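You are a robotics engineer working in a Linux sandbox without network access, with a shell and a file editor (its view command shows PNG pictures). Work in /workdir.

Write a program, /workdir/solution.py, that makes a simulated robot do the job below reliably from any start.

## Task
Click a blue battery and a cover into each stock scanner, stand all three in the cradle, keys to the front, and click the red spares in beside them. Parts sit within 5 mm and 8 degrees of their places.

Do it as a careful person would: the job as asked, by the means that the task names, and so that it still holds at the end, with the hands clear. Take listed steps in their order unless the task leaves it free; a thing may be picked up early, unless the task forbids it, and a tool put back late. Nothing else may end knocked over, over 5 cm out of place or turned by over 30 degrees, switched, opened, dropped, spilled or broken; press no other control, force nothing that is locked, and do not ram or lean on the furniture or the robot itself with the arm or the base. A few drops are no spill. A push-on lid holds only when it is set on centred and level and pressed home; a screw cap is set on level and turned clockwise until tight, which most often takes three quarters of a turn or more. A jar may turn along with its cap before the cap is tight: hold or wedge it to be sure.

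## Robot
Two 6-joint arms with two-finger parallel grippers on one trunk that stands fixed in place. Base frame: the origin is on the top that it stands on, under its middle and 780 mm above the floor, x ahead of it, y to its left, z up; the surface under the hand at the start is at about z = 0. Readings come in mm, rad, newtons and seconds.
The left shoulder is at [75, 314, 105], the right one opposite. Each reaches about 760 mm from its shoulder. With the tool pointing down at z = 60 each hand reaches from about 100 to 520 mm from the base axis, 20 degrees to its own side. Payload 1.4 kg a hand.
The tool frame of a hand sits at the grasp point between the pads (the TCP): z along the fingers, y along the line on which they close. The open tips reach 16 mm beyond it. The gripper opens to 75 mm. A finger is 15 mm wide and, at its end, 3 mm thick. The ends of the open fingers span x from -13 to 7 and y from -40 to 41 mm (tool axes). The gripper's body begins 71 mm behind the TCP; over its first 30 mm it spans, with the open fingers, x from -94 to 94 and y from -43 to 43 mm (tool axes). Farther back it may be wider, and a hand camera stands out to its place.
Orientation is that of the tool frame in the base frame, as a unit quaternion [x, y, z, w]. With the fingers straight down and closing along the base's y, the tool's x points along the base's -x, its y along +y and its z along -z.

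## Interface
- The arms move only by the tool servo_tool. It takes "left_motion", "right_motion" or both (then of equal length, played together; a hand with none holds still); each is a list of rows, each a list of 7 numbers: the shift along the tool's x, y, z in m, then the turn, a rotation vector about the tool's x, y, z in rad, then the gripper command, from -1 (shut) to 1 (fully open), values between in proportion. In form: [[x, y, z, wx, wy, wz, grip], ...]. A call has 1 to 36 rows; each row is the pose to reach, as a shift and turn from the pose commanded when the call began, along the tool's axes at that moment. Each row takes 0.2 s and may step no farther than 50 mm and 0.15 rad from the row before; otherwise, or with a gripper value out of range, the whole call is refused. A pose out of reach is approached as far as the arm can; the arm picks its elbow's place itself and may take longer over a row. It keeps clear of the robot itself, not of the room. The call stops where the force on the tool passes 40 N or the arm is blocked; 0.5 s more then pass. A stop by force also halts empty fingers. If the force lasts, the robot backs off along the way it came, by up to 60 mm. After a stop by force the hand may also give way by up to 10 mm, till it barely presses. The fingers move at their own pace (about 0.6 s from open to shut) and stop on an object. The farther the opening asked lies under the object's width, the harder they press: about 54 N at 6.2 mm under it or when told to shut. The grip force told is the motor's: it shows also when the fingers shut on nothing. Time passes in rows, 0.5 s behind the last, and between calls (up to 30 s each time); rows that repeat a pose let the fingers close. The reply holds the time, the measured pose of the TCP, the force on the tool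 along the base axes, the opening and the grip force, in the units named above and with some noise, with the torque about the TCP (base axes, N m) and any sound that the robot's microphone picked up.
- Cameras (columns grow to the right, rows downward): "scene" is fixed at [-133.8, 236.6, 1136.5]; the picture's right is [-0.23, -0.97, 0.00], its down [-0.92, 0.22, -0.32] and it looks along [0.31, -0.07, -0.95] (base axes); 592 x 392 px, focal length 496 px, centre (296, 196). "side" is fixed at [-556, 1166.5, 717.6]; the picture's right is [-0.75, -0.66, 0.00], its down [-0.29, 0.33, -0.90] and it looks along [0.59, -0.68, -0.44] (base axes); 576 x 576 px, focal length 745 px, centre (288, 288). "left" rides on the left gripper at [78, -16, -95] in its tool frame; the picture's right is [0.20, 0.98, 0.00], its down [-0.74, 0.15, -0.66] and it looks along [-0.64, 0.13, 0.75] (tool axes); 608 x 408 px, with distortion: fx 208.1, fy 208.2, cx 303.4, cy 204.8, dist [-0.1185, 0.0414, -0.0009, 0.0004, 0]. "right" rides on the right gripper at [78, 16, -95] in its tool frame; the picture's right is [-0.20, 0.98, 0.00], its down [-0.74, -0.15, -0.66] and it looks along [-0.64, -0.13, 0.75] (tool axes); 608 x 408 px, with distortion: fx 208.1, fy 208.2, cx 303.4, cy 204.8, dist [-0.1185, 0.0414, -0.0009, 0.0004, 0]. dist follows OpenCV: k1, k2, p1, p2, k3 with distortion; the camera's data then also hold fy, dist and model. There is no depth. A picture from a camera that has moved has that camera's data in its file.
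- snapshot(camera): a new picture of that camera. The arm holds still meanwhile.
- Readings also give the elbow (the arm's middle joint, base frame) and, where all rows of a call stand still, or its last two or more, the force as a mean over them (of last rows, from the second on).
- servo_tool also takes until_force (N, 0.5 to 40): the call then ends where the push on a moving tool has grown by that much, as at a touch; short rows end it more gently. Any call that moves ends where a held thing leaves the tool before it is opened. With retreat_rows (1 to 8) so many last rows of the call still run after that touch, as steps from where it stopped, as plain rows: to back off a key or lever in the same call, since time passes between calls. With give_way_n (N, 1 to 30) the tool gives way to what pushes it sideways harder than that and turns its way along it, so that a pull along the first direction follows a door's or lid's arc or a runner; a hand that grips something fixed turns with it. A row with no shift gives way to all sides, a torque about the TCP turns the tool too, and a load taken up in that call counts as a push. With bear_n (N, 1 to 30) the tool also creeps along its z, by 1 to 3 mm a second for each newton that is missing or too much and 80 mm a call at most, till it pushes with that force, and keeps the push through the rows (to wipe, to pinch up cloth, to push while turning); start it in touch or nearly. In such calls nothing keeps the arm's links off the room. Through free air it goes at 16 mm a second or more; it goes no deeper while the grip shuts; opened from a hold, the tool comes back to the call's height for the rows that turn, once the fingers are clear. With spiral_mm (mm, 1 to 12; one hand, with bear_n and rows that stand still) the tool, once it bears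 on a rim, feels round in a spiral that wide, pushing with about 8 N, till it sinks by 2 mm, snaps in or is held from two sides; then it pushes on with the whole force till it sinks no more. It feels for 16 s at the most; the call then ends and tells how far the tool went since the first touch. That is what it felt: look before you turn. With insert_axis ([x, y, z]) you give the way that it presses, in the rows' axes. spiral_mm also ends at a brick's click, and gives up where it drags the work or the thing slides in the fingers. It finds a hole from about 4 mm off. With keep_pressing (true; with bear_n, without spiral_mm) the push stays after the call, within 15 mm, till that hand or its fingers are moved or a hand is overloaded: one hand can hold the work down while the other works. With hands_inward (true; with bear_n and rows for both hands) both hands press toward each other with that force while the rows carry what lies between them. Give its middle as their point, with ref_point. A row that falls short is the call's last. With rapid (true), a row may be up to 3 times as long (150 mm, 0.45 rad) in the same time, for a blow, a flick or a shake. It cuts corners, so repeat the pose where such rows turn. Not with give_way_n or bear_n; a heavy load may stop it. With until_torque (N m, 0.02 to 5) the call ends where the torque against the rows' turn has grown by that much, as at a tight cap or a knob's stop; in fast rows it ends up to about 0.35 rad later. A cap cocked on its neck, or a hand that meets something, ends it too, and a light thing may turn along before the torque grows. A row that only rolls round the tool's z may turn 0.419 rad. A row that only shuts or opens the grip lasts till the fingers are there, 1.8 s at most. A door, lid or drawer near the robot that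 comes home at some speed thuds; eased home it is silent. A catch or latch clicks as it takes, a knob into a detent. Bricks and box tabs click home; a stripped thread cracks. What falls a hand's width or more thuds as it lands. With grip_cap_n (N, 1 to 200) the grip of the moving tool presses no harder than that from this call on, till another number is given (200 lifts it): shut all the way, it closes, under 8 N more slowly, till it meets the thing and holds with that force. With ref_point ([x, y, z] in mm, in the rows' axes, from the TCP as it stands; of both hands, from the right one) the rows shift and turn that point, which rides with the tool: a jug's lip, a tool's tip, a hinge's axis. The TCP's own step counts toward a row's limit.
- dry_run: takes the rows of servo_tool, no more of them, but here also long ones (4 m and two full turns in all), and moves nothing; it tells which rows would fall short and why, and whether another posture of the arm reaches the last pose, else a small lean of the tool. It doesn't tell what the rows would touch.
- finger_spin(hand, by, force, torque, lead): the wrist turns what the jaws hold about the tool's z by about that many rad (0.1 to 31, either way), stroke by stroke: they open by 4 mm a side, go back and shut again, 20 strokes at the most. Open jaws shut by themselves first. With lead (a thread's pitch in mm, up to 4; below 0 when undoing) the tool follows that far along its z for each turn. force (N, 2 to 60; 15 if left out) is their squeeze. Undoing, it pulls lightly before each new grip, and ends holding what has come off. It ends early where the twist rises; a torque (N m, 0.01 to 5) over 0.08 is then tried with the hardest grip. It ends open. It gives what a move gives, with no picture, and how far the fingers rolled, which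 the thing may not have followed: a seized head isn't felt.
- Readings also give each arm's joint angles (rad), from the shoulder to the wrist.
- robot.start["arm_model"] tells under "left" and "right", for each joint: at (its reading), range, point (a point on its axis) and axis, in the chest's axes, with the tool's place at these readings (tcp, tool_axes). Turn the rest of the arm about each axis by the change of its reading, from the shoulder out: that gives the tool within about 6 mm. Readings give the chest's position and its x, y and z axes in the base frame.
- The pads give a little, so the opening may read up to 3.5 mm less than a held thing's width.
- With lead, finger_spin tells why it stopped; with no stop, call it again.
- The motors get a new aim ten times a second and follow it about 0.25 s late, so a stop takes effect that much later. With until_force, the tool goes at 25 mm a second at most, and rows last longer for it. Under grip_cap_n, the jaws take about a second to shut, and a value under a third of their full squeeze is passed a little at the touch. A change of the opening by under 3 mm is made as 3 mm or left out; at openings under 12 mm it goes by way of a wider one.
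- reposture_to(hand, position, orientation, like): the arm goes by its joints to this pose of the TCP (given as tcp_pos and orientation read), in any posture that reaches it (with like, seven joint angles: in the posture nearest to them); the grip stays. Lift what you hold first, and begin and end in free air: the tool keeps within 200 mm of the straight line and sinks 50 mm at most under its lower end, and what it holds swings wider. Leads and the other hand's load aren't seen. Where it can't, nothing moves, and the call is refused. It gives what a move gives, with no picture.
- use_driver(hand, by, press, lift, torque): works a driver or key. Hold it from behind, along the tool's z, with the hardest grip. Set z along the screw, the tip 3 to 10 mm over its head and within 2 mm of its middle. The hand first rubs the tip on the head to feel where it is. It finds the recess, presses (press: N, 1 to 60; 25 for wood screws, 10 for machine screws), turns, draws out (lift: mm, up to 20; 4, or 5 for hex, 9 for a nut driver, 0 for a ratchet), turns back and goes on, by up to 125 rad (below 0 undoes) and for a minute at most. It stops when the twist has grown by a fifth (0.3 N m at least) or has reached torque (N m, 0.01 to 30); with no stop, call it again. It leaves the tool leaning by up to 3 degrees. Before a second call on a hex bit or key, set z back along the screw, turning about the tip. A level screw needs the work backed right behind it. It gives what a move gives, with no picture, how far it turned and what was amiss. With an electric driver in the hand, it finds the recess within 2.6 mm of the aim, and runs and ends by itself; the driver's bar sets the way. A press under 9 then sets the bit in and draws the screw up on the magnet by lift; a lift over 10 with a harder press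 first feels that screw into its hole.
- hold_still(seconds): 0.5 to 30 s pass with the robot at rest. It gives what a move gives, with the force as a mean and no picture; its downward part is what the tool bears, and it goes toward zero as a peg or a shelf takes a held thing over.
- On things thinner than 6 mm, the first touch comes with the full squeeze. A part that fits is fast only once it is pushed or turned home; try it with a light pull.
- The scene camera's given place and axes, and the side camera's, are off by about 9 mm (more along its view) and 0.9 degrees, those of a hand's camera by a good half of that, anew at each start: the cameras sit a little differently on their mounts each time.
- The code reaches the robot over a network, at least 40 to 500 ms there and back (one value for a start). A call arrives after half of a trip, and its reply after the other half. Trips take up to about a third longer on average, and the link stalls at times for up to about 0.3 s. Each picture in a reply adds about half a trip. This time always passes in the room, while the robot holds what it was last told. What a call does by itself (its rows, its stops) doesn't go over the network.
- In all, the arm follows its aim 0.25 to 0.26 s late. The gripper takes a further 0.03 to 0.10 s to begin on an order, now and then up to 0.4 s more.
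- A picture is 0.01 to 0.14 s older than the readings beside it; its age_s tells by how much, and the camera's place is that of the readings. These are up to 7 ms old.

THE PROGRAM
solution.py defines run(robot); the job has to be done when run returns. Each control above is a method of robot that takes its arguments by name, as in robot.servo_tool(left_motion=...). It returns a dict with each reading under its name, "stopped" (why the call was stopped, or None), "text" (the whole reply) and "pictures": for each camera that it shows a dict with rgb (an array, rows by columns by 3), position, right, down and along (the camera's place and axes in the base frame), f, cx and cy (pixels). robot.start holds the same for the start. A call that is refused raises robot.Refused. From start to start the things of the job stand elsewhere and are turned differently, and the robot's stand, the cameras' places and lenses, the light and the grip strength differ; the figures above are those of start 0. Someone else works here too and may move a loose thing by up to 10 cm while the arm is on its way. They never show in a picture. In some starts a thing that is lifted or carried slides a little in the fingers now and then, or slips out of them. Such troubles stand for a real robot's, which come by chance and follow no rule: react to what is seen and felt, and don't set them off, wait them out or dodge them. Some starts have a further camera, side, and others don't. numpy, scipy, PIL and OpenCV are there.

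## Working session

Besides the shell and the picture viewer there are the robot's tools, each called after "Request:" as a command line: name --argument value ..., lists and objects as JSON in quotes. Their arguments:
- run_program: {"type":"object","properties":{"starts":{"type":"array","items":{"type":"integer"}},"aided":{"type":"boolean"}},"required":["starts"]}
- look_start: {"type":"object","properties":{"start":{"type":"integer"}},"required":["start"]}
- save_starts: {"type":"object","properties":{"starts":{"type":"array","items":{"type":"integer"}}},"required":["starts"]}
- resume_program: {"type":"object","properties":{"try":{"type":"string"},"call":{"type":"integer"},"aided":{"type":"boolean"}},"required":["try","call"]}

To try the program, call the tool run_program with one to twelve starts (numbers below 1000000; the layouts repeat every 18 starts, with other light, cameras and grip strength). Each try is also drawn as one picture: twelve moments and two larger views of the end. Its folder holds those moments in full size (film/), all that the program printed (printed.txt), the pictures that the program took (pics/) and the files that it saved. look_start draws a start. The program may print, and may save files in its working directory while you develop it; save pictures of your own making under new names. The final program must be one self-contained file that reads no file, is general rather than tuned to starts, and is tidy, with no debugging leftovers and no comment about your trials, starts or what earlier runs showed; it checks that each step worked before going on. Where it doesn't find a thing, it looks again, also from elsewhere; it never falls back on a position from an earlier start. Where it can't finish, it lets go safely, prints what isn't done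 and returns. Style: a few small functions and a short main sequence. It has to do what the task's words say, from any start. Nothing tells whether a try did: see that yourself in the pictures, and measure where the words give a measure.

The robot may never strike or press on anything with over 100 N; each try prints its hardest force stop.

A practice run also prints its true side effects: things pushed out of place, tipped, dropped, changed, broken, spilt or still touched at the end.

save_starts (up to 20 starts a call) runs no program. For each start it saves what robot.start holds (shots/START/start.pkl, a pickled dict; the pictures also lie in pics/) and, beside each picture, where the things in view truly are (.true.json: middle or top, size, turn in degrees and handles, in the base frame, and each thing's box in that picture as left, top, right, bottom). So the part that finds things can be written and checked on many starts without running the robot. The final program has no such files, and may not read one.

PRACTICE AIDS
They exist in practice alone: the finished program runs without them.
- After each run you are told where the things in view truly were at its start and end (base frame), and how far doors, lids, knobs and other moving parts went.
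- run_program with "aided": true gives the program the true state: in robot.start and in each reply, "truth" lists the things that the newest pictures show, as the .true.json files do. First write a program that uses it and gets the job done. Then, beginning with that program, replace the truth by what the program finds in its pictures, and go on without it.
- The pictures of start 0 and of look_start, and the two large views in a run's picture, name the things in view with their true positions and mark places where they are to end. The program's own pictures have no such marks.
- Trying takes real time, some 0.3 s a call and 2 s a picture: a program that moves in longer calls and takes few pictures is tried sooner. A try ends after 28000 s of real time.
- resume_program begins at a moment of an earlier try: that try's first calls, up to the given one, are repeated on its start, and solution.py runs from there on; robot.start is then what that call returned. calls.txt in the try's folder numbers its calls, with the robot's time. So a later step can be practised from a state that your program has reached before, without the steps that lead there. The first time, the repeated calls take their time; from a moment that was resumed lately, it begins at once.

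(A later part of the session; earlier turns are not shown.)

```bash
cd /workdir/dev && cat src/p3.py
```

```text
# ---------------------------------------------------------------- the map

# The mast and the plates that the arms stand on, in the base frame.
FIXTURES = [((-80, -55, 0), (30, 55, 900)), ((20, 200, 0), (95, 400, 10)),
            ((20, -400, 0), (95, -200, 10))]
# The instruction card, which leans back behind the cradle, in the cradle's frame.
CARD = (pose((90, 0, -2), Y * 30 * DEG), (-5, -220, 0), (165, 220, 310))
# Room left for other things round the work, in the cradle's frame: behind, left and right.
MARGINS = [((302, -900, -8), (600, 900, 42)), ((338, -900, -8), (600, 900, 250)),
           ((318, -900, -8), (600, -572, 210)), ((100, 422, -8), (600, 900, 92)),
           ((-40, -900, -8), (50, -575, 72))]


def floor(height):
    return box(np.eye(4), (-500, -1200, -200), (1200, 1200, height))


class Part:
    """share tells how well the part was seen; it is zero once the part is built in."""

    def __init__(self, kind, T):
        self.kind, self.pose, self.share, self.in_hand = kind, T, 0, None
        self.lost = self.astray = self.laid_out = False
        self.vain_searches = 0


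class Hand(Arm):
    """An arm with its camera."""

    def __init__(self, robot, side, reply):
        super().__init__(robot, side, reply)
        self.given_mount, self.finger_pictures = self.mount, []
        self.as_gripped, self.parked = None, True

    @property
    def camera(self):
        return self.tool @ self.mount

    @property
    def span(self):
        axis = np.abs(self.as_gripped[1, :3]).argmax()
        return next(2 * half[axis] for _, half in self.load.kind.solids if half[axis] < 37)

    @property
    def holding(self):
        return -9 < self.value("width") - self.span < 4

    def check_grip(self):
        if self.load and not self.holding:
            raise Trouble(f"the {self.load.kind.name} is not in the fingers")

    def send(self, steps, **options):
        stopped = super().send(steps, **options)
        self.check_grip()
        return stopped

    def hold(self, part, T):
        """Note that the fingers have a part that is at T."""
        self.load = part
        self.as_gripped = part.in_hand = inv(self.tool) @ T

    def calibrate(self, picture):
        """Find where the camera really sits from the open fingers, seen on many backgrounds."""
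        self.finger_pictures.append(picture["rgb"])
        view = View({**picture, "rgb": np.mean(self.finger_pictures, 0)})
        sight = view.fit(finger_edges(75), inv(self.given_mount), (4, 4, 4, .3, .3, .3))
        if sight.share > .45:
            self.mount = inv(sight.pose)

    def view(self):
        """A new picture, without the fingers and the load; checks how the load sits."""
        picture = self.robot.snapshot(camera=self.side)["pictures"][self.side]
        width = self.value("width")
        if width > 74.5 and len(self.finger_pictures) < 8:
            self.calibrate(picture)
        view = View(picture)
        for solid in gripper_solids(width):
            view.hide(apply(inv(self.mount), solid))
        if self.load:
            self.check_load(view)
            view.hide(apply(inv(self.mount) @ self.load.in_hand, self.load.kind.hull))
        return view

    def check_load(self, view):
        """A load may sink a little in the fingers; any other slide has to show clearly."""
        part, expected = self.load, inv(self.mount) @ self.as_gripped
        across, down = np.abs([self.as_gripped[1, :3], (self.tool @ self.as_gripped)[2, :3]])
        sunk = view.find(part.kind, expected, np.r_[.3 + .7 * across + 2 * down, 1 - across / 2])
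        lowered = [inv(self.camera) @ pose(-depth * Z) @ self.tool @ part.in_hand
                   for depth in ((0,) if sunk.share > .75 else (0, 14, 28))]
        slid = max((view.find(part.kind, T, np.r_[7 - 5 * across, 2 + 8 * across]) for T in lowered),
                   key=lambda sight: sight.support)
        say('inhand', part.kind.name, '%.2f %d' % (sunk.share, sunk.support), six(inv(expected) @ sunk.pose), '%.2f %d' % (slid.share, slid.support), six(inv(expected) @ slid.pose))  # dev
        if slid.share > max(.55, sunk.share + .1) and slid.support > sunk.support + 13:
            part.in_hand = self.mount @ slid.pose
        elif sunk.share > .45:
            part.in_hand = self.mount @ sunk.pose


class Bench:
    """The hands and the parts. A Kalman filter keeps joint errors and part poses in agreement."""

    def __init__(self, robot):
        reply = dict(robot.start)
        self.hands = self.left, self.right = [Hand(robot, side, reply) for side in ("left", "right")]
        self.parts, self.in_cradle, self.frame, self.failures = [], [], None, 0
        self.walls = [box(np.eye(4), *fixture) for fixture in FIXTURES]
        self.doubt = np.diag(np.tile(np.r_[Arm.STEADY_ERROR, Arm.POSTURE_ERROR], 2) ** 2)

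    def all(self, *kinds):
        return [part for part in self.parts if part.kind in kinds and part.share]

    @property
    def cradle(self):
        return best_of(self.all(CRADLE))

    @property
    def lying(self):
        return ([part for part in self.parts
                 if part.share and part.in_hand is None and not part.vain_searches]
                + [Part(kind, self.cradle.pose @ seat) for kind, seat in self.in_cradle])

    def other(self, hand):
        return self.left if hand is self.right else self.right

    def slots(self, part):
        return 24 + 6 * self.parts.index(part) + np.arange(6)

    def add(self, kind, T):
        self.parts.append(Part(kind, T))
        self.doubt = np.pad(self.doubt, (0, 6))
        self.place(self.parts[-1], T)
        return self.parts[-1]

    def place(self, part, T, astray=False):
        """Start afresh on a part that is at about T: flat on the bench, unless it is astray."""
        part.pose = T if astray else flat((*part.kind.middle(T)[:2], 6), heading(T[:3, 0]))
        part.in_hand, part.astray, slots = None, astray, self.slots(part)
        spread = (30, 30, 30, .3, .3, .3) if astray else (60, 60, 5, 0, 0, .35)
        self.doubt[slots], self.doubt[:, slots] = 0, 0
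        self.doubt[slots, slots] = np.square(spread)

    def observe(self, hand, part, sight):
        """Take in a sight of a part, unless it disagrees with what is known."""
        arm, slots = 12 * self.hands.index(hand) + np.arange(12), self.slots(part)
        T = hand.camera @ sight.pose
        noise = sight.covariance + np.diag([0, 0, 0, 1, 1, 0]) * (DEG / 4) ** 2
        if (inv(part.pose) @ T)[0, 0] < 0 and len(part.kind.alike(T)) > 1:
            T, noise = T @ flat(0 * Z, 180), noise * np.outer([-1, -1, 1] * 2, [-1, -1, 1] * 2)
        miss, H = motion(inv(part.pose) @ T), np.zeros((6, len(self.doubt)))
        H[:, arm] = -np.tile(adjoint(inv(T)) @ hand.jacobian(hand.joints), 2)
        H[:, slots] = np.eye(6)
        kept, fresh = np.ones(len(self.doubt)), np.zeros(len(self.doubt))
        kept[arm[6:]] = hand.nearness
        fresh[slots] = np.square([.7, .7, .5, .005, .005, .005]) * (self.doubt[slots, slots] > 0)
        for play in (0, 1, 2) if sight.share > .55 else (0,):
            fresh[arm[6:]] = (Arm.POSTURE_ERROR ** 2 * (1.02 - hand.nearness ** 2)
                              + (play * Arm.PLAY) ** 2)
            doubt = self.doubt * np.outer(kept, kept) + np.diag(fresh)
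            weight = inv(H @ doubt @ H.T + noise * (1 + play))
            if miss @ weight @ miss < 25:
                break
        else:
            say('  obs REJECTED', part.kind.name, xyzw(part.pose), 'miss', six(inv(part.pose) @ T), 'chi %.0f' % (miss @ weight @ miss))  # dev
            return False
        say('  obs', part.kind.name, xyzw(part.pose), 'miss', six(inv(part.pose) @ T), 'chi %.0f' % (miss @ weight @ miss), play, 'dq', hand.offsets / DEG)  # dev
        gain = doubt @ H.T @ weight
        self.doubt, change = doubt - gain @ H @ doubt, gain @ miss
        hand.errors[1] *= hand.nearness
        hand.checked_at = hand.value("joint angles")
        for one, step in zip(self.hands, change[:24].reshape(2, 2, 6)):
            one.errors += step
        for one, step in zip(self.parts, change[24:].reshape(-1, 6)):
            one.pose = moved(one.pose, step)
        return True

    def update(self, hand, part, sight):
        """Take in a sight of a part that may have been moved; false if it can't lie like that."""
        if self.observe(hand, part, sight):
            return True
        self.place(part, hand.camera @ sight.pose, part.astray)
        return self.observe(hand, part, sight)

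    def view(self, hand):
        view = hand.view()
        for kind, seat in self.in_cradle:
            if kind is CLOSED:
                view.hide(apply(inv(hand.camera) @ self.cradle.pose @ seat, kind.hull))
        return view

    def spot(self, hand, view, kind, middle, radius):
        """Sights of a kind lying flat round middle, the best first."""
        guesses = inv(hand.camera) @ kind.flat_guesses(middle, radius)
        guesses = list(view.candidates(kind, guesses, (6, 6, 0, 0, 0, 6), 2 if kind is CRADLE else 6))
        guesses += [T @ flat(0 * Z, 180) for T in guesses[:4] if kind.is_scanner]
        sights, found = [view.find(kind, T, (5, 5, 5, 2, 2, 4)) for T in guesses], []
        for sight in sorted(sights, key=lambda sight: -sight.share):
            place = kind.middle(hand.camera @ sight.pose)
            if (sight.share > .68 and -8 < place[2] < 100 and norm((place - middle)[:2]) < 1.5 * radius
                    and all(distance(kind.middle(sight.pose), kind.boxes(one.pose)) > 8
                            for one in found)):
                found.append(sight)
        return found

    def spot_fallen(self, hand, view, part, middle):
        """Sights of a part that may lie in any way round middle, the best first."""
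        kind, least = part.kind, 32 if part.kind is COVER else 25  # shadows resemble a black cover
        guesses = inv(hand.camera) @ kind.fallen_guesses(middle, 130, part.pose)
        guesses = list(view.candidates(kind, guesses, (5, 5, 5, 7, 7, 7), 12))
        flips = [pose(kind.size * Z, X * np.pi)] + [flat(0 * Z, 180)] * kind.is_scanner
        guesses += [T @ flip for T in guesses[:4] for flip in flips]
        sights = [view.find(kind, T, (3, 3, 3, 4, 4, 4)) for T in guesses]
        sights.append(view.find(kind, inv(hand.camera) @ part.pose, (8, 8, 8, 3, 3, 4)))
        for sight in sights: say('   fallen? %.2f %d' % (sight.share, sight.support), kind.middle(hand.camera @ sight.pose), (hand.camera @ sight.pose)[2, :3] * 100) if sight.support > 20 else 0  # dev
        return sorted((sight for sight in sights if sight.share > .55 and sight.support > least),
                      key=lambda sight: -sight.support)

    def owner(self, kind, places, margin=8):
        """The known part that lies at the places where a part of this kind was seen, if any."""
        for part in self.lying:
            built_in = (kind, part.kind) in ((BATTERY, LOADED), (COVER, CLOSED))
            boxes = part.kind.boxes(part.pose)[:1 + built_in]
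            if not part.lost and distance(places, boxes).min() < margin:
                return part

    def credible(self, hand, kind, sight, last):
        """Whether a sight is near where a part was last, and neither in nor behind other things."""
        middle = kind.middle(hand.camera @ sight.pose)
        ray = np.linspace(hand.camera[:3, 3], middle, 80)
        return (-8 < middle[2] < 120 and norm((middle - kind.middle(last))[:2]) < 320
                and distance(ray, self.walls).min() > -3
                and not self.owner(kind, ray, -3) and not self.owner(kind, middle, 2))

    def note(self, hand, view, kind, middle, radius):
        """Enter all parts of a kind that a view shows lying flat round middle."""
        for sight in self.spot(hand, view, kind, middle, radius):
            T = hand.camera @ sight.pose
            twins = [part for part in self.all(kind) if part.lost or kind is CRADLE]
            part = self.owner(kind, kind.middle(T)) or (twins[0] if twins else self.add(kind, T))
            say(' note', kind.name, '%.2f' % sight.share, xyzw(T))  # dev
            take_in = self.update if sight.share > part.share or part.lost else self.observe
            if part.kind is kind and part in self.parts and take_in(hand, part, sight):
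                part.share, part.lost, part.vain_searches = max(part.share, sight.share), False, 0

    def track(self, hand, part):
        """A further look at a part that has just been located; false if it doesn't show."""
        sight = self.view(hand).find(part.kind, inv(hand.camera) @ part.pose, (2, 2, 2, 1, 1, 1))
        say('track', part.kind.name, '%.2f' % sight.share)  # dev
        return sight.share > .45 and self.observe(hand, part, sight)

    def locate(self, hand, part):
        """Look at a part; it may have been moved."""
        view = self.view(hand)
        sight = view.find(part.kind, inv(hand.camera) @ part.pose, (6, 6, 5, 1.5, 1.5, 4))
        say('locate', part.kind.name, '%.2f %d' % (sight.share, sight.support))  # dev
        if sight.share > .45 and self.observe(hand, part, sight):
            return
        for sight in [sight] if sight.share > .68 - .1 * part.astray else self.spot(
                hand, view, part.kind, part.pose[:3, 3], 130):
            owner = self.owner(part.kind, part.kind.middle(hand.camera @ sight.pose))
            if owner in (part, None) and self.update(hand, part, sight):
                return
        part.lost = True
        raise Trouble(f"the {part.kind.name} is not where it was")

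    def fence(self):
        """From now on keep off the card and off those margins of the work that no part lies in."""
        self.frame = self.cradle.pose
        used = np.vstack([apply(part.pose, part.kind.hull) for part in self.lying])
        margins = [box(self.frame, *margin) for margin in MARGINS]
        self.walls[len(FIXTURES):] = [margin for margin in margins if distance(used, [margin]).min() > 6]
        self.walls.append(box(self.frame @ CARD[0], *CARD[1:]))

    def obstacles(self, *but):
        return sum((part.kind.boxes(part.pose) for part in self.lying if part not in but), self.walls)

    def go(self, hand, target, alone=True):
        """Take a hand to a pose, after the other one has made way."""
        if alone and not self.other(hand).parked:
            self.park(self.other(hand))
        hand.parked = False
        hand.travel(target, [floor(0)] + self.obstacles())

    def park(self, hand):
        bearing = 65 if hand is self.left else 0
        self.go(hand, hand_pose(hand.around(bearing, 230, 150), bearing, 10), alone=False)
        hand.parked = True

    def look_out(self, hand, bearing, radius, tilt, kinds):
        """Look for parts from a place round the arm's base, if there is a way to it."""
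        target = hand_pose(hand.around(bearing, radius, 150), bearing, tilt)
        with contextlib.suppress(NoRoom):
            self.go(hand, target)
            view, ahead = self.view(hand), target[:3, 2] / -target[2, 2]
            for kind in kinds:
                self.note(hand, view, kind, target[:3, 3] + 160 * ahead, 190)

    def survey(self, hand, wanted, lookouts):
        """Look from one place after another until the wanted numbers of parts are known."""
        for lookout in lookouts:
            if any(sum(not part.lost for part in self.all(kind)) < count
                   for kind, count in wanted.items()):
                self.look_out(hand, *lookout, wanted)

    def look_at(self, place, height, variety):
        """The nearer hand takes a picture of a place; variety is how oddly it may stand."""
        for _ in range(20):
            hand = min(self.hands, key=lambda hand: (
                norm(place - hand.base[:3, 3]) + 100 * bool(hand.load) + RANDOM.normal(0, variety)))
            side = flat(place * (1, 1, 0), hand.bearing(place) + RANDOM.normal(0, 25 + variety / 3))
            back, up, tilt = RANDOM.uniform((20, -20, 5), (80, 25, 20))
            with contextlib.suppress(NoRoom):
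                self.go(hand, side @ hand_pose((-back, 0, height + up), 0, tilt))
                if not hand.load and hand.opening < 75:
                    hand.grip(75)
                return hand, self.view(hand)
            variety += 5
        raise NoRoom("no hand can get a look at the place")

    def search(self, part):
        """Look for a lost part from ever new places, till two looks agree on how it lies."""
        kind, last, sight = part.kind, part.pose, None
        for look in range(12):
            variety = 10 * look + 30 * part.vain_searches
            aim = kind.middle(part.pose) + RANDOM.normal(0, 0 if sight else variety * .6, 3) * (1, 1, 0)
            hand, view = self.look_at(aim, 110 + kind.size[0] / 2, variety)
            say('search', kind.name, look, hand.side, aim)  # dev
            sights = (self.spot(hand, view, kind, aim, 130) if kind is CRADLE
                      else self.spot_fallen(hand, view, part, aim))
            before, sight = sight, next((one for one in sights if self.credible(hand, kind, one, last)), None)
            if sight: say('  best %.2f %d' % (sight.share, sight.support), kind.middle(hand.camera @ sight.pose), (hand.camera @ sight.pose)[2, :3] * 100)  # dev
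            if before and sight and self.observe(hand, part, sight):
                part.lost, part.vain_searches = False, 0
                say('FOUND', kind.name, kind.middle(part.pose), part.pose[2, :3] * 100, true_of(kind, part.pose))  # dev
                return
            self.place(part, hand.camera @ sight.pose if sight else last, astray=kind is not CRADLE)
            if sight:
                self.observe(hand, part, sight)
        self.place(part, last, astray=kind is not CRADLE)
        part.vain_searches += 1
        raise Trouble(f"the {kind.name} cannot be found")
```

```bash
cd /workdir/dev && cat src/p4.py
```

```text
# ---------------------------------------------------------------- handling

TIGHT, ENOUGH, PLENTY = -4, 2, 5
GRASP_HEIGHTS = {BATTERY: 25, SPARE: 27, COVER: 24}
LEANS = (0, 45, 62, 90, 180)
# Places to lay things down and to hand a scanner over, in the cradle's frame.
SPOTS = [(x, y, 0) for y in (-283, -420, -510, 310) for x in (-40, 38, -118, 135)]
HAND_OVER = hand_pose((-25, -260, 122), 90, 65) @ inv(hand_pose((15, 0, 18), 180))
BY_THE_TOP = pose((-58, 0, 10), -Y * 90 * DEG) @ hand_pose(0 * Z, 0, 20)
# Bearing, radius and tilt of the places from which each hand looks for its parts.
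LOOKOUTS = {"left": [(70, 230, 20), (52, 330, 25), (45, 300, 15), (60, 380, 20), (90, 230, 15),
                     (50, 200, 10)],
            "right": [(35, 260, 10), (15, 400, 20), (15, 300, 10), (25, 180, 0), (25, 380, 10),
                      (5, 380, 10), (45, 200, 10), (0, 230, 5), (60, 280, 10)]}


def grasps(kind, T, shifts=(0,), tilts=(0, 10, 20, 35, 42), widest=60):
    """Poses of the hand in the frame of a part that lies at T, each with its opening."""
    rest = rest_of(T)
    level = pose(kind.size * Z / 2) @ inv(rest)
    ground, top = apply(inv(level), kind.hull)[:, 2].min(), np.abs(rest[2, :3]) @ kind.size / 2
    height = ground + GRASP_HEIGHTS.get(kind, 18) if rest is RESTS[0] else max(ground + 19, top - 15)
    for tilt, shift, yaw in itertools.product(tilts, shifts, (0, 180, 90, -90)):
        grasp = level @ hand_pose((*shift * rest[:2, 0], height + abs(tilt) / 20), yaw, tilt)
        span = np.abs(grasp[:3, 1]) @ kind.size
        on_the_hump = kind.is_scanner and span < 50 and grasp[0, 3] < 35
        if span < widest and not on_the_hump:
            yield grasp, min(75, span + 11)
    if kind is CLOSED and rest is RESTS[0] and widest > COVER.size[0]:
        for tilt, yaw in itertools.product(tilts, (90, -90)):
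            yield hand_pose(SEAT + (GRASP_HEIGHTS[COVER] - 3) * Z, yaw, tilt), 75


def room_at(hand, boxes, kind, place, grasp, opening, slack=1):
    """The room for a hand that grips a part from its sides at a place, and on the way down."""
    if abs((place @ grasp)[2, 1]) > .6:
        return -99
    boxes = boxes + [floor(apply(place, kind.hull)[:, 2].min() - 5)]
    room = min(PLENTY, hand.room(place @ grasp, boxes, opening, slack))
    if room < TIGHT:
        return room
    return min(room, hand.room(above(place @ grasp, 45), boxes, opening, slack + 7))


def choose(bench, hand, part, options, start, goals, least=ENOUGH):
    """The first grasp and opening with about the most room at start and at a goal, if any."""
    room, best = functools.partial(room_at, hand, bench.obstacles(part), part.kind), None
    for option in jumbled(options, 2 * bench.failures):
        at_start = room(start, *option)
        for goal in goals:
            if at_start >= least and (at_both := min(at_start, room(goal, *option))) >= least:
                best, least = option, at_both + 1
        if least > PLENTY:
            break
    return best


def cramped(bench, hand, part, T):
    return not choose(bench, hand, part, grasps(part.kind, T), T, [T])


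def roomiest(bench, hand, goals):
    """The first of the goals where the hand has enough room to set its load, else the best."""
    boxes, best, most = bench.obstacles(), None, TIGHT - 2
    for goal in goals:
        room = room_at(hand, boxes, hand.load.kind, goal, inv(hand.load.in_hand), hand.span + 11, 6)
        if room > most:
            best, most = goal, room
        if most >= ENOUGH:
            break
    return best


def space(bench, part, place):
    """How far a part would be from all else if it lay at a place."""
    points = np.vstack([part.kind.hull, part.kind.hull * (.66, 0, 1)])
    return distance(apply(place, points), bench.obstacles(part)).min()


def free_places(bench, part, lean):
    """Poses to set a part down in: flat, or leaning so that it tips onto its underside."""
    places = (bench.frame @ flat(spot, yaw) for spot in SPOTS for yaw in range(-90, 270, 30))
    free = itertools.islice((place for place in places if space(bench, part, place) > 12), 40)
    turns = [part.kind.leaning(axis, lean) for axis in (X, -X, Y, -Y)[:4 if lean % 180 else 1]]
    return jumbled((place @ turn for place in free for turn in turns), 5 * bench.failures)


def approach(bench, hand, part, target, opening):
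    """Hover over a pose in a part's frame; false if the part turns out to have been moved."""
    planned = part.pose
    bench.go(hand, above(part.pose @ target, 45))
    hand.grip(opening)
    for height in (25, 21):
        if height == 25 or not bench.track(hand, part):
            bench.locate(hand, part)
        if max(gap(planned, part.pose)) > 12:
            return False
        hand.settle(above(part.pose @ target, height))
    return True


def take(bench, hand, part, grasp, opening):
    """Pick a part up; false if that has to be planned anew."""
    say('take', hand.side, part.kind.name, six(grasp), opening)  # dev
    if not approach(bench, hand, part, grasp, opening):
        return False
    for _ in range(2):
        hand.line(part.pose @ grasp, until_force=12)
        if gap(hand.tool, part.pose @ grasp)[0] < 9:
            break
    else:
        raise Trouble(f"the fingers do not get round the {part.kind.name}")
    hand.settle(part.pose @ grasp)
    say('grasp', part.kind.name, six(inv(part.pose @ grasp) @ hand.tool))  # dev
    hand.hold(part, part.pose)
    hand.grip(0)
    hand.view()
    hand.shift(35 * Z)
    hand.view()
    return True


def let_go(bench, hand, leaning=False):
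    """Open the fingers and draw them clear."""
    part, opening, hand.load = hand.load, max(hand.span, hand.value("width")) + 12, None
    bench.place(part, part.kind.settled(hand.tool @ part.in_hand), astray=part.lost)
    hand.grip(min(75, opening))
    hand.line(hand.tool @ pose(-70 * Z) if leaning else pose(50 * Z) @ hand.tool)


def put(bench, hand, places):
    """Set the load down in one of the free places; false if the hand has room in none."""
    part, place = hand.load, roomiest(bench, hand, places)
    if place is None:
        return False
    bench.go(hand, pose(45 * Z) @ place @ inv(part.in_hand))
    hand.view()
    hand.settle(pose(28 * Z) @ place @ inv(part.in_hand))
    hand.line(pose(-16 * Z) @ place @ inv(part.in_hand), until_force=8)
    say('put', xyzw(place), place[2, :3] * 100, six(inv(place) @ hand.tool @ part.in_hand))  # dev
    part.lost = place[2, 2] < .9
    let_go(bench, hand, leaning=part.lost)
    if not part.lost:
        bench.locate(hand, part)
    return True


def set_down(bench, hand):
    if not any(put(bench, hand, free_places(bench, hand.load, lean)) for lean in LEANS):
        raise NoRoom(f"there is no room to set the {hand.load.kind.name} down")


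def lay_anew(bench, first, part, suits, least):
    """Either hand lays a part where it suits, or tips it back, or else takes it to more room."""
    kind, tilt = part.kind, np.arccos(np.clip(part.pose[2, 2], -1, 1)) / DEG
    shifts = (0, 45, -45) if kind.is_scanner else (0,)
    options = list(grasps(kind, part.pose, shifts, (0, 20, 40, -20, -40, 55), 72))
    if abs(part.pose[2, 0]) > .7:
        options += grasps(kind, np.eye(4), shifts, (45, -45))
    hands = [hand for hand in (first, bench.other(first)) if not hand.load
             and choose(bench, hand, part, options, part.pose, [part.pose], least)]
    steepest = tilt + 25 if least < ENOUGH else max(1, tilt - 8)
    for lean in (lean for lean in LEANS if hands and lean < steepest):
        places = [place for place in free_places(bench, part, lean) if lean or suits(place)]
        places = jumbled(places, 99 * (lean > max(1, tilt - 8)))
        for hand in hands:
            if option := choose(bench, hand, part, options, part.pose, places, least):
                say('lay anew', hand.side, lean, len(places))  # dev
                if take(bench, hand, part, *option) and not put(bench, hand, places):
                    set_down(bench, hand)
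                return True
    return False


def drags(part):
    """Ways to slide an empty scanner, each with the place for the fingertips in its well."""
    if part.kind is EMPTY and part.pose[2, 2] > .97:
        for length, slant in itertools.product((-90, 90, -150, 150), (.35, -.35, 0)):
            way = length * np.array([1, slant, 0])
            yield part.pose[:3, :3] @ way, part.pose @ pose(SEAT + np.sign(way) * (12, 5, 0))


def pushes(part):
    """Ways to slide any part, each with the place for the fingertips behind it."""
    for length, yaw in itertools.product((60, 130, 200, 270, 340), (0, 180, 90, -90)):
        frame = flat(part.kind.middle(part.pose), heading(part.pose[:3, 0]) + yaw)
        back = apply(inv(frame) @ part.pose, part.kind.hull)[:, 0].min()
        yield length * frame[:3, 0], frame @ flat((back - 12, 0, -3), 90)


def plan_slide(bench, hand, part, ways, least):
    """A way that ends where the fingers get round a part, and the hand's pose in its frame."""
    margin = min(ENOUGH, space(bench, part, part.pose) - 6)
    for way, tips in ways(part):
        middle, end = pose(way / 2) @ part.pose, pose(way) @ part.pose
        touches = [(inv(part.pose) @ tips @ hand_pose(0 * Z, yaw, tilt) @ pose(turn=X * roll * DEG)
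                    @ pose(-16 * Z), 0)
                   for roll, tilt, yaw in itertools.product((0, 15, -15), (0, 15, 30), (0, 180))]
        if (all(space(bench, part, T) > margin for T in (middle, end))
                and not cramped(bench, hand, part, part.kind.settled(end))
                and (touch := choose(bench, hand, part, touches, part.pose, [end], least))):
            return way, touch[0]


def slide(bench, hand, part, ways, least):
    """Drag or push a part with the shut fingers, out of a place where they find no room."""
    plan = not hand.load and cramped(bench, hand, part, part.pose) and plan_slide(
        bench, hand, part, ways, least)
    if not plan:
        return False
    way, touch = plan
    say('slide', hand.side, ways.__name__, way, six(touch))  # dev
    hand.grip(30)
    if approach(bench, hand, part, touch, 30):
        hand.grip(0)
        hand.line(pose(-8 * (ways is drags) * Z) @ part.pose @ touch, until_force=5)
        start = hand.tool[:3, 3]
        hand.shift(way, stride=6, **({"bear_n": 2} if ways is drags else {"until_force": 15}))
        say('slide end', six(inv(part.pose) @ hand.tool @ inv(touch)))  # dev
        bench.place(part, pose(hand.tool[:3, 3] - start) @ part.pose)
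        part.lost = ways is pushes
        hand.shift(60 * Z)
        hand.grip(65)
        if not part.lost:
            bench.locate(hand, part)
    return True


def pick(bench, hand, part, goals, shifts=(0,)):
    """Pick a part up so that it can be set at a goal; lay it anew or pull it out if need be."""
    def plan(T, least=ENOUGH):
        return rest_of(T) is RESTS[0] and choose(
            bench, hand, part, grasps(part.kind, T, shifts), T, goals, least)

    if hand.load and roomiest(bench, hand, goals) is None:
        set_down(bench, hand)
    for _ in range(8):
        if hand.load:
            return
        if part.lost:
            bench.search(part)
        for least in (ENOUGH, TIGHT):
            if option := plan(part.pose, least):
                take(bench, hand, part, *option)
            if (option or slide(bench, hand, part, drags, ENOUGH)
                    or lay_anew(bench, hand, part, plan, least)
                    or any(slide(bench, one, part, pushes, least) for one in bench.hands)):
                break
        else:
            break
    raise Trouble(f"the {part.kind.name} cannot be picked up")


def handiest(bench, hand, kind, near):
    """The part of a kind to deal with next: the held one, a fallen one, else a free one near by."""
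    def waiting():
        return [part for part in bench.all(kind) if not (part.laid_out and kind is EMPTY)]

    def rank(part):
        return (part.vain_searches, not (part.lost or part.astray),
                cramped(bench, hand, part, part.pose), norm((part.pose - near)[:2, 3]))

    if hand.load:
        return hand.load
    if all(part.vain_searches for part in waiting()):
        known = sum(not part.lost for part in bench.all(kind))
        bench.survey(hand, {kind: known + 1}, LOOKOUTS[hand.side])
    if not waiting():
        raise Trouble(f"no {kind.name} is to be seen")
    part = min(waiting(), key=rank)
    if part.lost:
        bench.search(part)
    return part


def lower(bench, hand, host, seat, heights):
    """Bring the load over a seat of host by sight and set it in; returns how high it stays."""
    def over(height):
        return pose(height * Z) @ host.pose @ seat @ inv(hand.load.in_hand)

    if host.lost:
        bench.search(host)
    for _ in range(3):
        planned = host.pose
        bench.go(hand, over(heights[0]))
        bench.locate(hand, host)
        if max(gap(planned, host.pose)) < 15:
            break
    for height in heights[1:-1]:
        hand.settle(over(height), .6)
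        bench.track(hand, host)
        true_offset(host, hand, seat)  # dev
    hand.settle(over(heights[-1]), .6)
    say('over', six(inv(host.pose @ seat) @ hand.tool @ hand.load.in_hand))  # dev
    hand.line(over(-6), until_force=6)
    say('touch', six(inv(host.pose @ seat) @ hand.tool @ hand.load.in_hand))  # dev
    if (hand.tool - over(0))[2, 3] > 2.5:
        hand.bear(8, 4, spiral_mm=4)
        say('spiral', six(inv(host.pose @ seat) @ hand.tool @ hand.load.in_hand))  # dev
    return (hand.tool - over(0))[2, 3]


def click_in(bench, hand, host, seat):
    """Press the load home on a seat of host and let go; false, with it in hand, if no click."""
    part, clicks, pressed = hand.load, hand.clicks, 6
    goal = roomiest(bench, hand, part.kind.alike(host.pose @ seat))
    if goal is None:
        say('no room at seat')  # dev
        return False
    seat = inv(host.pose) @ goal
    lower(bench, hand, host, seat, (80, 45, 20, 9, 8))
    for force in (14, 22, 30):
        if hand.clicks == clicks and force == 22:
            hand.bear(10, 4, spiral_mm=3)
            say('spiral', six(inv(host.pose @ seat) @ hand.tool @ hand.load.in_hand))  # dev
        if hand.clicks == clicks:
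            hand.bear(pressed := force, 12)
            say('pressed', six(inv(host.pose @ seat) @ hand.tool @ hand.load.in_hand))  # dev
    hand.shift(.45 * pressed * Z)
    print(part.kind.name, part.pose[:2, 3].round(), 'on', bench.parts.index(host), hand.clicks > clicks, pressed)  # dev
    if hand.clicks == clicks:
        hand.shift(45 * Z)
        return False
    let_go(bench, hand)
    part.share = 0
    return True


def recover(bench, afresh):
    """After a trouble: note what was dropped, lift the hands; afresh, set their loads down too."""
    for hand in bench.hands:
        if hand.load and not hand.holding:
            say('DROP', hand.side, hand.load.kind.name, hand.load.kind.middle(hand.tool @ hand.load.in_hand))  # dev
            hand.load.lost = True
            let_go(bench, hand)
        elif hand.tool[2, 3] < 90:
            hand.shift((90 - hand.tool[2, 3]) * Z)
        if hand.load and afresh:
            set_down(bench, hand)


# ---------------------------------------------------------------- the job

def explore(bench):
    """Find the parts and the cradle."""
    left, right = bench.hands
    bench.survey(left, {EMPTY: 3}, LOOKOUTS["left"][:2])
    bench.survey(left, {CRADLE: 1},
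                 [(-20, 180, 10), (0, 200, 15), (-40, 200, 10), (20, 180, 10), (-10, 160, 20)])
    if not bench.all(CRADLE):
        raise Trouble("the cradle is not to be seen")
    bench.fence()
    bench.survey(left, {EMPTY: 3}, LOOKOUTS["left"][2:])
    bench.look_out(right, 66, 380, 25, [CRADLE])
    bench.survey(right, {BATTERY: 3, SPARE: 2, COVER: 3}, LOOKOUTS["right"])
    bench.fence()
    for part in bench.parts: say('MAP', part.kind.name, xyzw(part.pose), '%.2f' % part.share)  # dev


def lay_out(bench, to_go):
    """The left hand brings a scanner to where both hands reach it."""
    scanner = handiest(bench, bench.left, EMPTY, bench.left.base)
    spots = [bench.frame @ flat(spot, -90) for spot in SPOTS[:4]]
    spots = [spot for spot in spots if space(bench, scanner, spot) > ENOUGH]
    pick(bench, bench.left, scanner, spots[:to_go], (0, -20, 20))
    if not put(bench, bench.left, spots[:to_go]):
        raise NoRoom("there is no room to lay the scanner out")
    scanner.laid_out = True


def fit(bench, kind, before, after):
    """The right hand clicks a part into a scanner, trying one scanner after the other."""
    hosts = list(RANDOM.permutation(bench.all(before)))
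    if not hosts:
        raise Trouble(f"no {before.name} is to be seen")
    part = handiest(bench, bench.right, kind, bench.right.base)
    pick(bench, bench.right, part, kind.alike(hosts[0].pose @ pose(SEAT)))
    for host in hosts:
        if click_in(bench, bench.right, host, pose(SEAT)):
            host.kind = after
            return
    raise Trouble(f"the {kind.name} does not click")


def hand_over(bench, scanner):
    """The right hand raises a scanner upright; the left takes its top, from the keys' side."""
    (left, right), goal = bench.hands, bench.frame @ HAND_OVER
    pick(bench, right, scanner, [goal], (15, 30))
    bench.go(right, goal @ inv(scanner.in_hand))
    right.view()
    held = right.tool @ scanner.in_hand
    left.grip(75)
    bench.go(left, held @ BY_THE_TOP @ pose(-80 * Z), alone=False)
    for back, doubt in ((45, 10), (25, 3), (0, 3), (0, 3)):
        sight = left.view().find(CLOSED, inv(left.camera) @ held, np.repeat((doubt, doubt / 3), 3))
        say('keys %.2f' % sight.share, six(inv(held) @ left.camera @ sight.pose))  # dev
        if sight.share < .6:
            break
        held = left.camera @ sight.pose
        left.settle(held @ BY_THE_TOP @ pose(-back * Z))
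    if sight.share < .6 or not 45 < left.grip(0) < 58:
        left.grip(75)
        left.line(left.tool @ pose(-60 * Z))
        raise Trouble("the left hand does not get hold of the scanner")
    right.load = None
    left.hold(scanner, held)
    right.grip(75)
    right.line(right.tool @ pose(-50 * Z))
    bench.park(right)
    left.check_grip()


def insert(bench, scanner, seat):
    """The left hand gets hold of a scanner's top and sets it into a pocket."""
    left = bench.left
    if scanner.in_hand is None and rest_of(scanner.pose) is not RESTS[0] and (option := choose(
            bench, left, scanner, grasps(CLOSED, scanner.pose, (-55,)), scanner.pose,
            [bench.cradle.pose @ seat])):
        take(bench, left, scanner, *option)
    if not left.load:
        hand_over(bench, scanner)
    left.view()
    if lower(bench, left, bench.cradle, seat, (55, 42, 38)) > 6:
        left.shift(50 * Z)
        raise Trouble("the scanner does not go into its pocket")
    let_go(bench, left)
    sight = left.view().find(CLOSED, inv(left.camera) @ bench.cradle.pose @ seat, (3,) * 6)
    say('stood %.2f %d' % (sight.share, sight.support), six(inv(bench.cradle.pose @ seat) @ left.camera @ sight.pose))  # dev
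    if sight.share < .45:
        scanner.lost = True
        raise Trouble("the scanner does not stand in its pocket")


def stand(bench, pocket):
    """Stand a scanner in a pocket of the cradle, keys to the front."""
    seat = pose(pocket + 43 * Z, Y * 90 * DEG) @ pose(-10.25 * Z)
    scanner = bench.left.load or handiest(bench, bench.right, CLOSED, bench.frame @ HAND_OVER)
    if scanner.in_hand is not None or max(gap(scanner.pose, bench.cradle.pose @ seat)) > 9:
        insert(bench, scanner, seat)
    scanner.share = 0
    bench.in_cradle.append((CLOSED, seat))


def add_spare(bench):
    """The right hand clicks a spare into a free bay of the cradle."""
    bays = [pose(bay) for bay in BAYS
            if all(gap(pose(bay), seat)[0] > 1 for _, seat in bench.in_cradle)]
    spare = handiest(bench, bench.right, SPARE, bench.right.base)
    pick(bench, bench.right, spare, [T for bay in bays for T in SPARE.alike(bench.cradle.pose @ bay)])
    for bay in bays:
        if click_in(bench, bench.right, bench.cradle, bay):
            bench.in_cradle.append((SPARE, bay))
            return
    raise Trouble("the red spare does not click")


def clear_away(bench):
    """Set down what the hands still hold and take them clear of the work."""
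    for hand in bench.hands:
        with contextlib.suppress(NoRoom):
            recover(bench, afresh=True)
        if hand.load:
            hand.shift(-hand.tool[2, 3] * Z, until_force=8)
            let_go(bench, hand)
        bench.park(hand)


def attempt(bench, step, *details):
    """Try a step till it works; false if it never does."""
    for bench.failures in range(12):
        try:
            if bench.failures:
                recover(bench, afresh=bench.failures % 3 == 0)
            say('STEP', step.__name__)  # dev
            step(bench, *details)
            return True
        except (Trouble, bench.left.robot.Refused) as trouble:
            say('TROUBLE', trouble)  # dev
            print(f"{step.__name__}: {trouble}")
    return False


def run(robot):
    bench = Bench(robot)
    steps = ([(explore,)] + [(lay_out, to_go) for to_go in (3, 2, 1)]
             + [(fit, BATTERY, EMPTY, LOADED)] * 3 + [(fit, COVER, LOADED, CLOSED)] * 3
             + [(stand, pocket) for pocket in POCKETS] + [(add_spare,)] * 2)
    bench, steps = resumed(robot, bench, steps)  # dev
    while steps and attempt(bench, *steps[0]):
        steps.pop(0)
        bench.left_to_do = len(steps)  # dev
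    attempt(bench, clear_away)
    print("Not done: " + ", ".join(step[0].__name__ for step in steps) if steps else "All done.")
```

```bash
cd /workdir/dev && cat src/tail.py; cat mk.py; cat ed.py; cat dv.py; cat t61.py
```

```text
# ================= dev instrumentation
import pickle as _pk, time as _tm, traceback as _tb
np.set_printoptions(suppress=True, precision=1, linewidth=220)
_LOG = []; _OUT = open('dev.txt', 'w'); _S = dict(n=0, truth=[], pic=None)
def say(*a):
    print('[%d]' % _S['n'], *a, file=_OUT, flush=True)
class _Proxy:
    def __init__(s, robot):
        s._r = robot; s.start = robot.start; s.Refused = robot.Refused; _S['truth'] = robot.start.get('truth') or []
    def __getattr__(s, name):
        def call(**kw):
            _checkpoint(); _S['n'] += 1
            r = getattr(s._r, name)(**kw)
            if name == 'snapshot':
                _S['pic'] = (_S['n'], kw['camera'])
                if r.get('truth'): _S['truth'] = r['truth']
                if r.get('heard'): say('   heard in snapshot', r['heard'])
                _LOG.append(dict(n=_S['n'], name=name, kw=kw, truth=r.get('truth'), pic={k: v for k, v in r['pictures'][kw['camera']].items() if k != 'rgb'}))
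            else:
                _LOG.append(dict(n=_S['n'], name=name, kw=kw, r={k: v for k, v in r.items() if k not in ('pictures', 'truth')}))
                extra = [l for l in r['text'].split('\n') if not l.startswith(('time_s', 'left_', 'right_', 'chest', 'left joints', 'right joints', 'stops so far'))]
                extra = [l.replace('the force on the tool changed by as much as was asked; the commanded pose now lies on the row\'s line, as far along as the tool got', 'TOUCH') for l in extra]
                opts = {k: v for k, v in kw.items() if 'motion' not in k and k != 'insert_axis'}
                h = 'left' if 'left_motion' in kw else 'right'
                if extra or r.get('stopped') or opts:
                    say('   ', h, 't=%.0f' % r['time_s'], opts, 'p', r[h + '_tcp_pos'], 'F', r[h + '_ft_force'], 'w', r[h + '_width'], '|', ' / '.join(extra)[:400])
            return r
        return call
def six(T): return motion(T) * (1, 1, 1, 1 / DEG, 1 / DEG, 1 / DEG)
def xyzw(T): return np.r_[T[:3, 3], heading(T[:3, 0])]
def truth(*keys):
    return [(t['name'][-7:], t['centre'], t.get('yaw'), t.get('tilt')) for t in _S['truth'] if any(k in t['name'] for k in keys) and 'cradle' not in t['name']]
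_NAMES = {'blue': 'scanner battery', 'red': 'spare battery', 'cover': 'battery cover', 'cradle': 'scanner cradle'}
def true_of(kind, T):
    name = _NAMES.get(kind.name.split()[0], 'stock scanner'); c = apply(T, [kind.size * Z / 2])[0]
    ts = [t for t in _S['truth'] if t['name'] == name]
    return min(ts, key=lambda t: norm(np.array(t['centre']) - c)) if ts else None
def true_offset(host, hand, seat):
    L = hand.tool @ hand.load.in_hand; a, b = true_of(host.kind, host.pose), true_of(hand.load.kind, L)
    if not (a and b): return
    yaw = a['yaw'] + 90; yaw += 180 * round((heading(host.pose[:3, 0]) - yaw) / 180)
    H = flat((*a['centre'][:2], a['foot_top_z'][0]), yaw); h = 25 if hand.load.kind is CLOSED else hand.load.kind.size[2]
    est = apply(inv(host.pose) @ L, [h / 2 * Z])[0]; true = apply(inv(H), [b['centre']])[0]
    say('TRUE', hand.load.kind.name, 'true-est', true - est, 'tilt', b.get('tilt'), 'dyaw %.0f' % ((b['yaw'] - a['yaw'] + 45) % 90 - 45), 'est', six(inv(host.pose @ seat) @ L))
_fit = View.fit
def _logged_fit(self, edges, T, spread):
    out = _fit(self, edges, T, spread)
    name, look = next(((k, i) for k, v in globals().items() if isinstance(v, Kind) for i, e in enumerate(v.looks) if e is edges), (None, 0))
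    if name or out.share > 0:
        _LOG.append(dict(n=_S['n'], name='fit', pic=_S['pic'], kind=name, look=look, edges=None if name else edges, T0=T, spread=spread, T=out.pose, cov=out.covariance, share=out.share))
    return out
View.fit = _logged_fit
_view = Hand.view
def _logged_view(self):
    v = _view(self)
    _LOG.append(dict(n=_S['n'], name='view', side=self.side, tool=self.tool, mount=self.mount, errors=self.errors.copy(), reply={k: x for k, x in self.reply.items() if k not in ('pictures', 'truth')}))
    return v
Hand.view = _logged_view
import copy as _cp, glob as _gl
_STATES = {}; _init = Bench.__init__
def _bench_init(self, robot):
    _init(self, robot); _S['bench'] = self
Bench.__init__ = _bench_init
def _enc(v, b):
    if isinstance(v, Kind): return ('KIND', next(k for k, x in globals().items() if x is v))
    if isinstance(v, Part): return ('PART', b.parts.index(v)) if v in b.parts else None
    if isinstance(v, Arm): return ('HAND', b.hands.index(v))
    if isinstance(v, (list, tuple)): return [_enc(x, b) for x in v]
    if isinstance(v, np.ndarray): return np.float32(v) if v.size > 999 else v.copy()
    if isinstance(v, dict): return {k: _enc(x, b) for k, x in v.items() if k not in ('pictures', 'truth')}
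    return v
def _dec(v, b):
    if v == ('KIND', 'CARD') if isinstance(v, tuple) else False: return 'OLD'
    if isinstance(v, tuple) and len(v) == 2 and isinstance(v[0], str): return {'KIND': globals(), 'PART': b.parts, 'HAND': b.hands}[v[0]][v[1]]
    if isinstance(v, list): return [_dec(x, b) for x in v]
    if isinstance(v, np.ndarray) and v.dtype == np.float32: return np.float64(v)
    return v
def _checkpoint():
    b = _S.get('bench')
    if b is None: return
    skip = ('robot', 'finger_pictures', 'hands', 'parts', 'left', 'right', 'twists', 'limits', 'pivots', 'axes', 'zero', 'home', 'other', 'bench')
    d = lambda o: {k: _enc(v, b) for k, v in vars(o).items() if k not in skip}
    _STATES[_S['n']] = dict(bench=d(b), hands=[d(h) for h in b.hands], parts=[d(p) for p in b.parts])
def restore(robot, pattern, n):
    L = _pk.load(open(sorted(_gl.glob('/workdir/runs/' + pattern + '/log.pkl'))[-1], 'rb')); st = L['states'][n]
    robot.start = _S['start'] = L['start']; _S['n'] = n
    b = Bench(robot); b.parts += [Part(None, None) for _ in st['parts']]
    for o, d in zip([b, *b.hands, *b.parts], [st['bench'], *st['hands'], *st['parts']]):
        vars(o).update({k: _dec(v, b) for k, v in d.items()})
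    for h in b.hands: h.finger_pictures = [None] * 99
    for p in b.parts:
        if p.kind == 'OLD': p.kind, p.share = BATTERY, 0
    if 'walls' not in st['bench'] and b.frame is not None:
        f = b.frame; b.walls += [box(f, *m) for m in MARGINS] + [box(f @ CARD[0], *CARD[1:])]
    b.left.reply = b.right.reply = max((h.reply for h in b.hands), key=lambda r: r['time_s'])
    return b
def resumed(robot, bench, steps):
    if not RESUME: return bench, steps
    b = restore(robot, *RESUME)
    return b, steps[-getattr(b, 'left_to_do', len(steps)):]
_arm_send = Arm.send; _DICE = np.random.default_rng()
def _stress_send(self, steps, **options):
    rate = STRESS.get(self.side[0] + self.load.kind.name[:2], 0) if self.load and not options and self.value('grip_force') > 5 else 0
    if rate and _S.get('dropped', 0) < STRESS['most'] and _DICE.random() < rate * (len(steps) + 1) / 60:
        k = _DICE.integers(len(steps)); steps = (list(steps) + [steps[-1]] * 3)[:k + 3]; _S['dropped'] = _S.get('dropped', 0) + 1
        rows = [[*map(float, motion(step) * (1e-3, 1e-3, 1e-3, 1, 1, 1)), -1 if j < k else min(1, (self.span + 14) / 37.5 - 1)] for j, step in enumerate(steps)]
        say('INJECTED', self.load.kind.name, self.load.kind.middle(self.tool @ steps[k] @ self.load.in_hand))
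        self.reply.update(self.robot.servo_tool(**{self.side + '_motion': rows})); return self.reply['stopped']
    return _arm_send(self, steps, **options)
Arm.send = _stress_send
_main = run
def run(robot):
    t0 = _tm.process_time()
    try:
        _main(_Proxy(robot))
    except BaseException:
        say(_tb.format_exc()); print(_tb.format_exc()[-600:])
    finally:
        say('cpu', _tm.process_time() - t0)
        _checkpoint(); st = dict(_S.get('start') or robot.start)
        st['pictures'] = {k: {a: x for a, x in p.items() if a != 'rgb'} for k, p in st.get('pictures', {}).items()}
        _pk.dump(dict(start=st, log=_LOG, states=_STATES), open('log.pkl', 'wb'))
import sys,re
def load(parts=('p1','p2','p3','p4')):
    src=''.join(open(f'/workdir/dev/src/{p}.py').read() for p in parts)
    open('/workdir/dev/sol.py','w').write(src+"\ndef say(*a): pass\ndef true_of(*a): pass\ndef six(T): return motion(T) * (1, 1, 1, 1 / DEG, 1 / DEG, 1 / DEG)\ndef xyzw(T): return np.r_[T[:3, 3], heading(T[:3, 0])]\n"); return src
if __name__=='__main__':
    src=load(); a=sys.argv[1:]
    if a==['final']: src=''.join(l for l in src.splitlines(True) if not l.rstrip().endswith('# dev'))
    else: src+=open('/workdir/dev/src/tail.py').read()+'RESUME = %r\n'%((a[0]+'*',int(a[1])) if a else None,)
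    if a!=['final']: src+='STRESS = %s\n'%__import__('os').environ.get('STRESS','{}')
    if len(a)>2: src+=open('/workdir/dev/'+a[2]).read()
    open('/workdir/solution.py','w').write(src)
def sub(path, old, new, count=1):
    s=open(path).read()
    assert s.count(old)>=1, (path, old)
    open(path,'w').write(s.replace(old,new,count))
p1,p2,p3,p4,tail=['/workdir/dev/src/%s.py'%k for k in ('p1','p2','p3','p4','tail')]
import mk; mk.load()
from sol import *
import vis0,pickle,time,types
from vis0 import sheet
np.set_printoptions(suppress=True,precision=2,linewidth=200)
UPRIGHT=CLOSED
KIND={'stock scanner':EMPTY,'scanner battery':BATTERY,'spare battery':SPARE,'battery cover':COVER,'scanner cradle':CRADLE}
def tp(t): return flat((t['centre'][0],t['centre'][1],t['foot_top_z'][0]),t['yaw']+90)
def overlay(v,items,s=2,gain=1.5,raw=None):
    im=cv2.resize(np.clip((v.image if raw is None else raw)*gain,0,255).astype(np.uint8),None,fx=s,fy=s,interpolation=cv2.INTER_CUBIC)
    h=cv2.resize(v.hidden,None,fx=s,fy=s)>.5; im[h^cv2.erode(h.astype(np.uint8),np.ones((3,3))).astype(bool)]=(255,0,255)
    for (e,T),col in zip(items,[(0,255,0),(255,60,60),(0,200,255),(255,255,255)]*9):
        for u in (v.lay_out(e,T)[1]+.5)*s-.5: cv2.circle(im,tuple(np.round(u*16).astype(int)),14,col,-1,cv2.LINE_AA,4)
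    return im
import glob,json
from PIL import Image
def loadrun(pat):
    d=sorted(glob.glob('/workdir/runs/'+pat))[-1]; L=pickle.load(open(d+'/log.pkl','rb')); L['dir']=d; return L
def getview(L,n):
    e=next(e for e in L['log'] if e['n']==n and e['name']=='snapshot'); cam=e['kw']['camera']
    p=dict(e['pic'],rgb=np.array(Image.open(sorted((f for f in glob.glob(L['dir']+'/pics/*.png') if '/000_' not in f),key=lambda f:int(f.split('/')[-1].split('_')[0]))[snaps(L).index(n)-len(snaps(L))]).convert('RGB')))
    v=View(p); v.raw=p['rgb']; v.truth=e['truth']
    w=next((x for x in L['log'] if x['n']==n and x['name']=='view'),None)
    if w:
        v.tool,v.mount,v.side,v.info=w['tool'],w['mount'],w['side'],w
        for s in gripper_solids(w['reply'][cam+'_width']): v.hide(apply(inv(v.mount),s))
    return v
def snaps(L): return [e['n'] for e in L['log'] if e['name']=='snapshot']
def offline(pat,n,pics=False):
    """the bench as it was after call n"""
    import sol,re
    src=open('/workdir/dev/src/tail.py').read()
    ns=dict(vars(sol)); import pickle as _pk, glob as _gl
    ns.update(_pk=_pk,_gl=_gl,_S={})
    exec(src[src.index('def _dec('):src.index('def _checkpoint')]+src[src.index('def restore('):src.index('def resumed')],ns)
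    return ns['restore'](types.SimpleNamespace(),pat,n)
def why(b,hand,target,opening,*but):
    j,miss=hand.solve(target,reserve=.09); bx=b.obstacles(*but)[1:]
    c=[hand.clearance(j,[x],opening) for x in bx]; k=int(np.argmin(c))
    return 'miss %.1f'%miss,j.round(2),'room %.1f'%c[k],bx[k][0][:3,3].round(),bx[k][1]
def why(b,hand,target,opening,*but):
    j,miss=hand.solve(target,reserve=.09); bx=b.obstacles(*but); balls=hand.balls(opening)
    c=[hand.clearance(j,[x],balls) for x in bx]; k=int(np.argmin(c))
    d=distance(apply(target,balls[:,:3]),[bx[k]])-balls[:,3]
    return 'miss %.1f'%miss,j.round(1).tolist(),'room %.1f'%c[k],bx[k][0][:3,3].round().tolist(),'ball',int(d.argmin()),round(d.min())
from dv import *
import sys
for d in sorted(glob.glob('/workdir/runs/'+sys.argv[1])):
    L=pickle.load(open(d+'/log.pkl','rb')); out=[]
    for k,side in enumerate(('left','right')):
        g=L['states'][1]['hands'][k]['given_mount']
        vs=[e for e in L['log'] if e['name']=='view' and e['side']==side]
        if not vs: continue
        fits=[e for e in L['log'] if e['name']=='fit' and e['kind'] is None and e['edges'] is not None and len(e['edges'])==64 and e['pic'][1]==side]
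        out.append('%s %s sh %s z %s'%(side[0],(vs[-1]['mount'][:3,3]-g[:3,3]).round(1),' '.join('%.0f'%(100*f['share']) for f in fits),' '.join('%.0f'%norm(inv(f['T'])[:3,3]-vs[-1]['mount'][:3,3]) for f in fits)))
    print(d[-7:],' | '.join(out))
```

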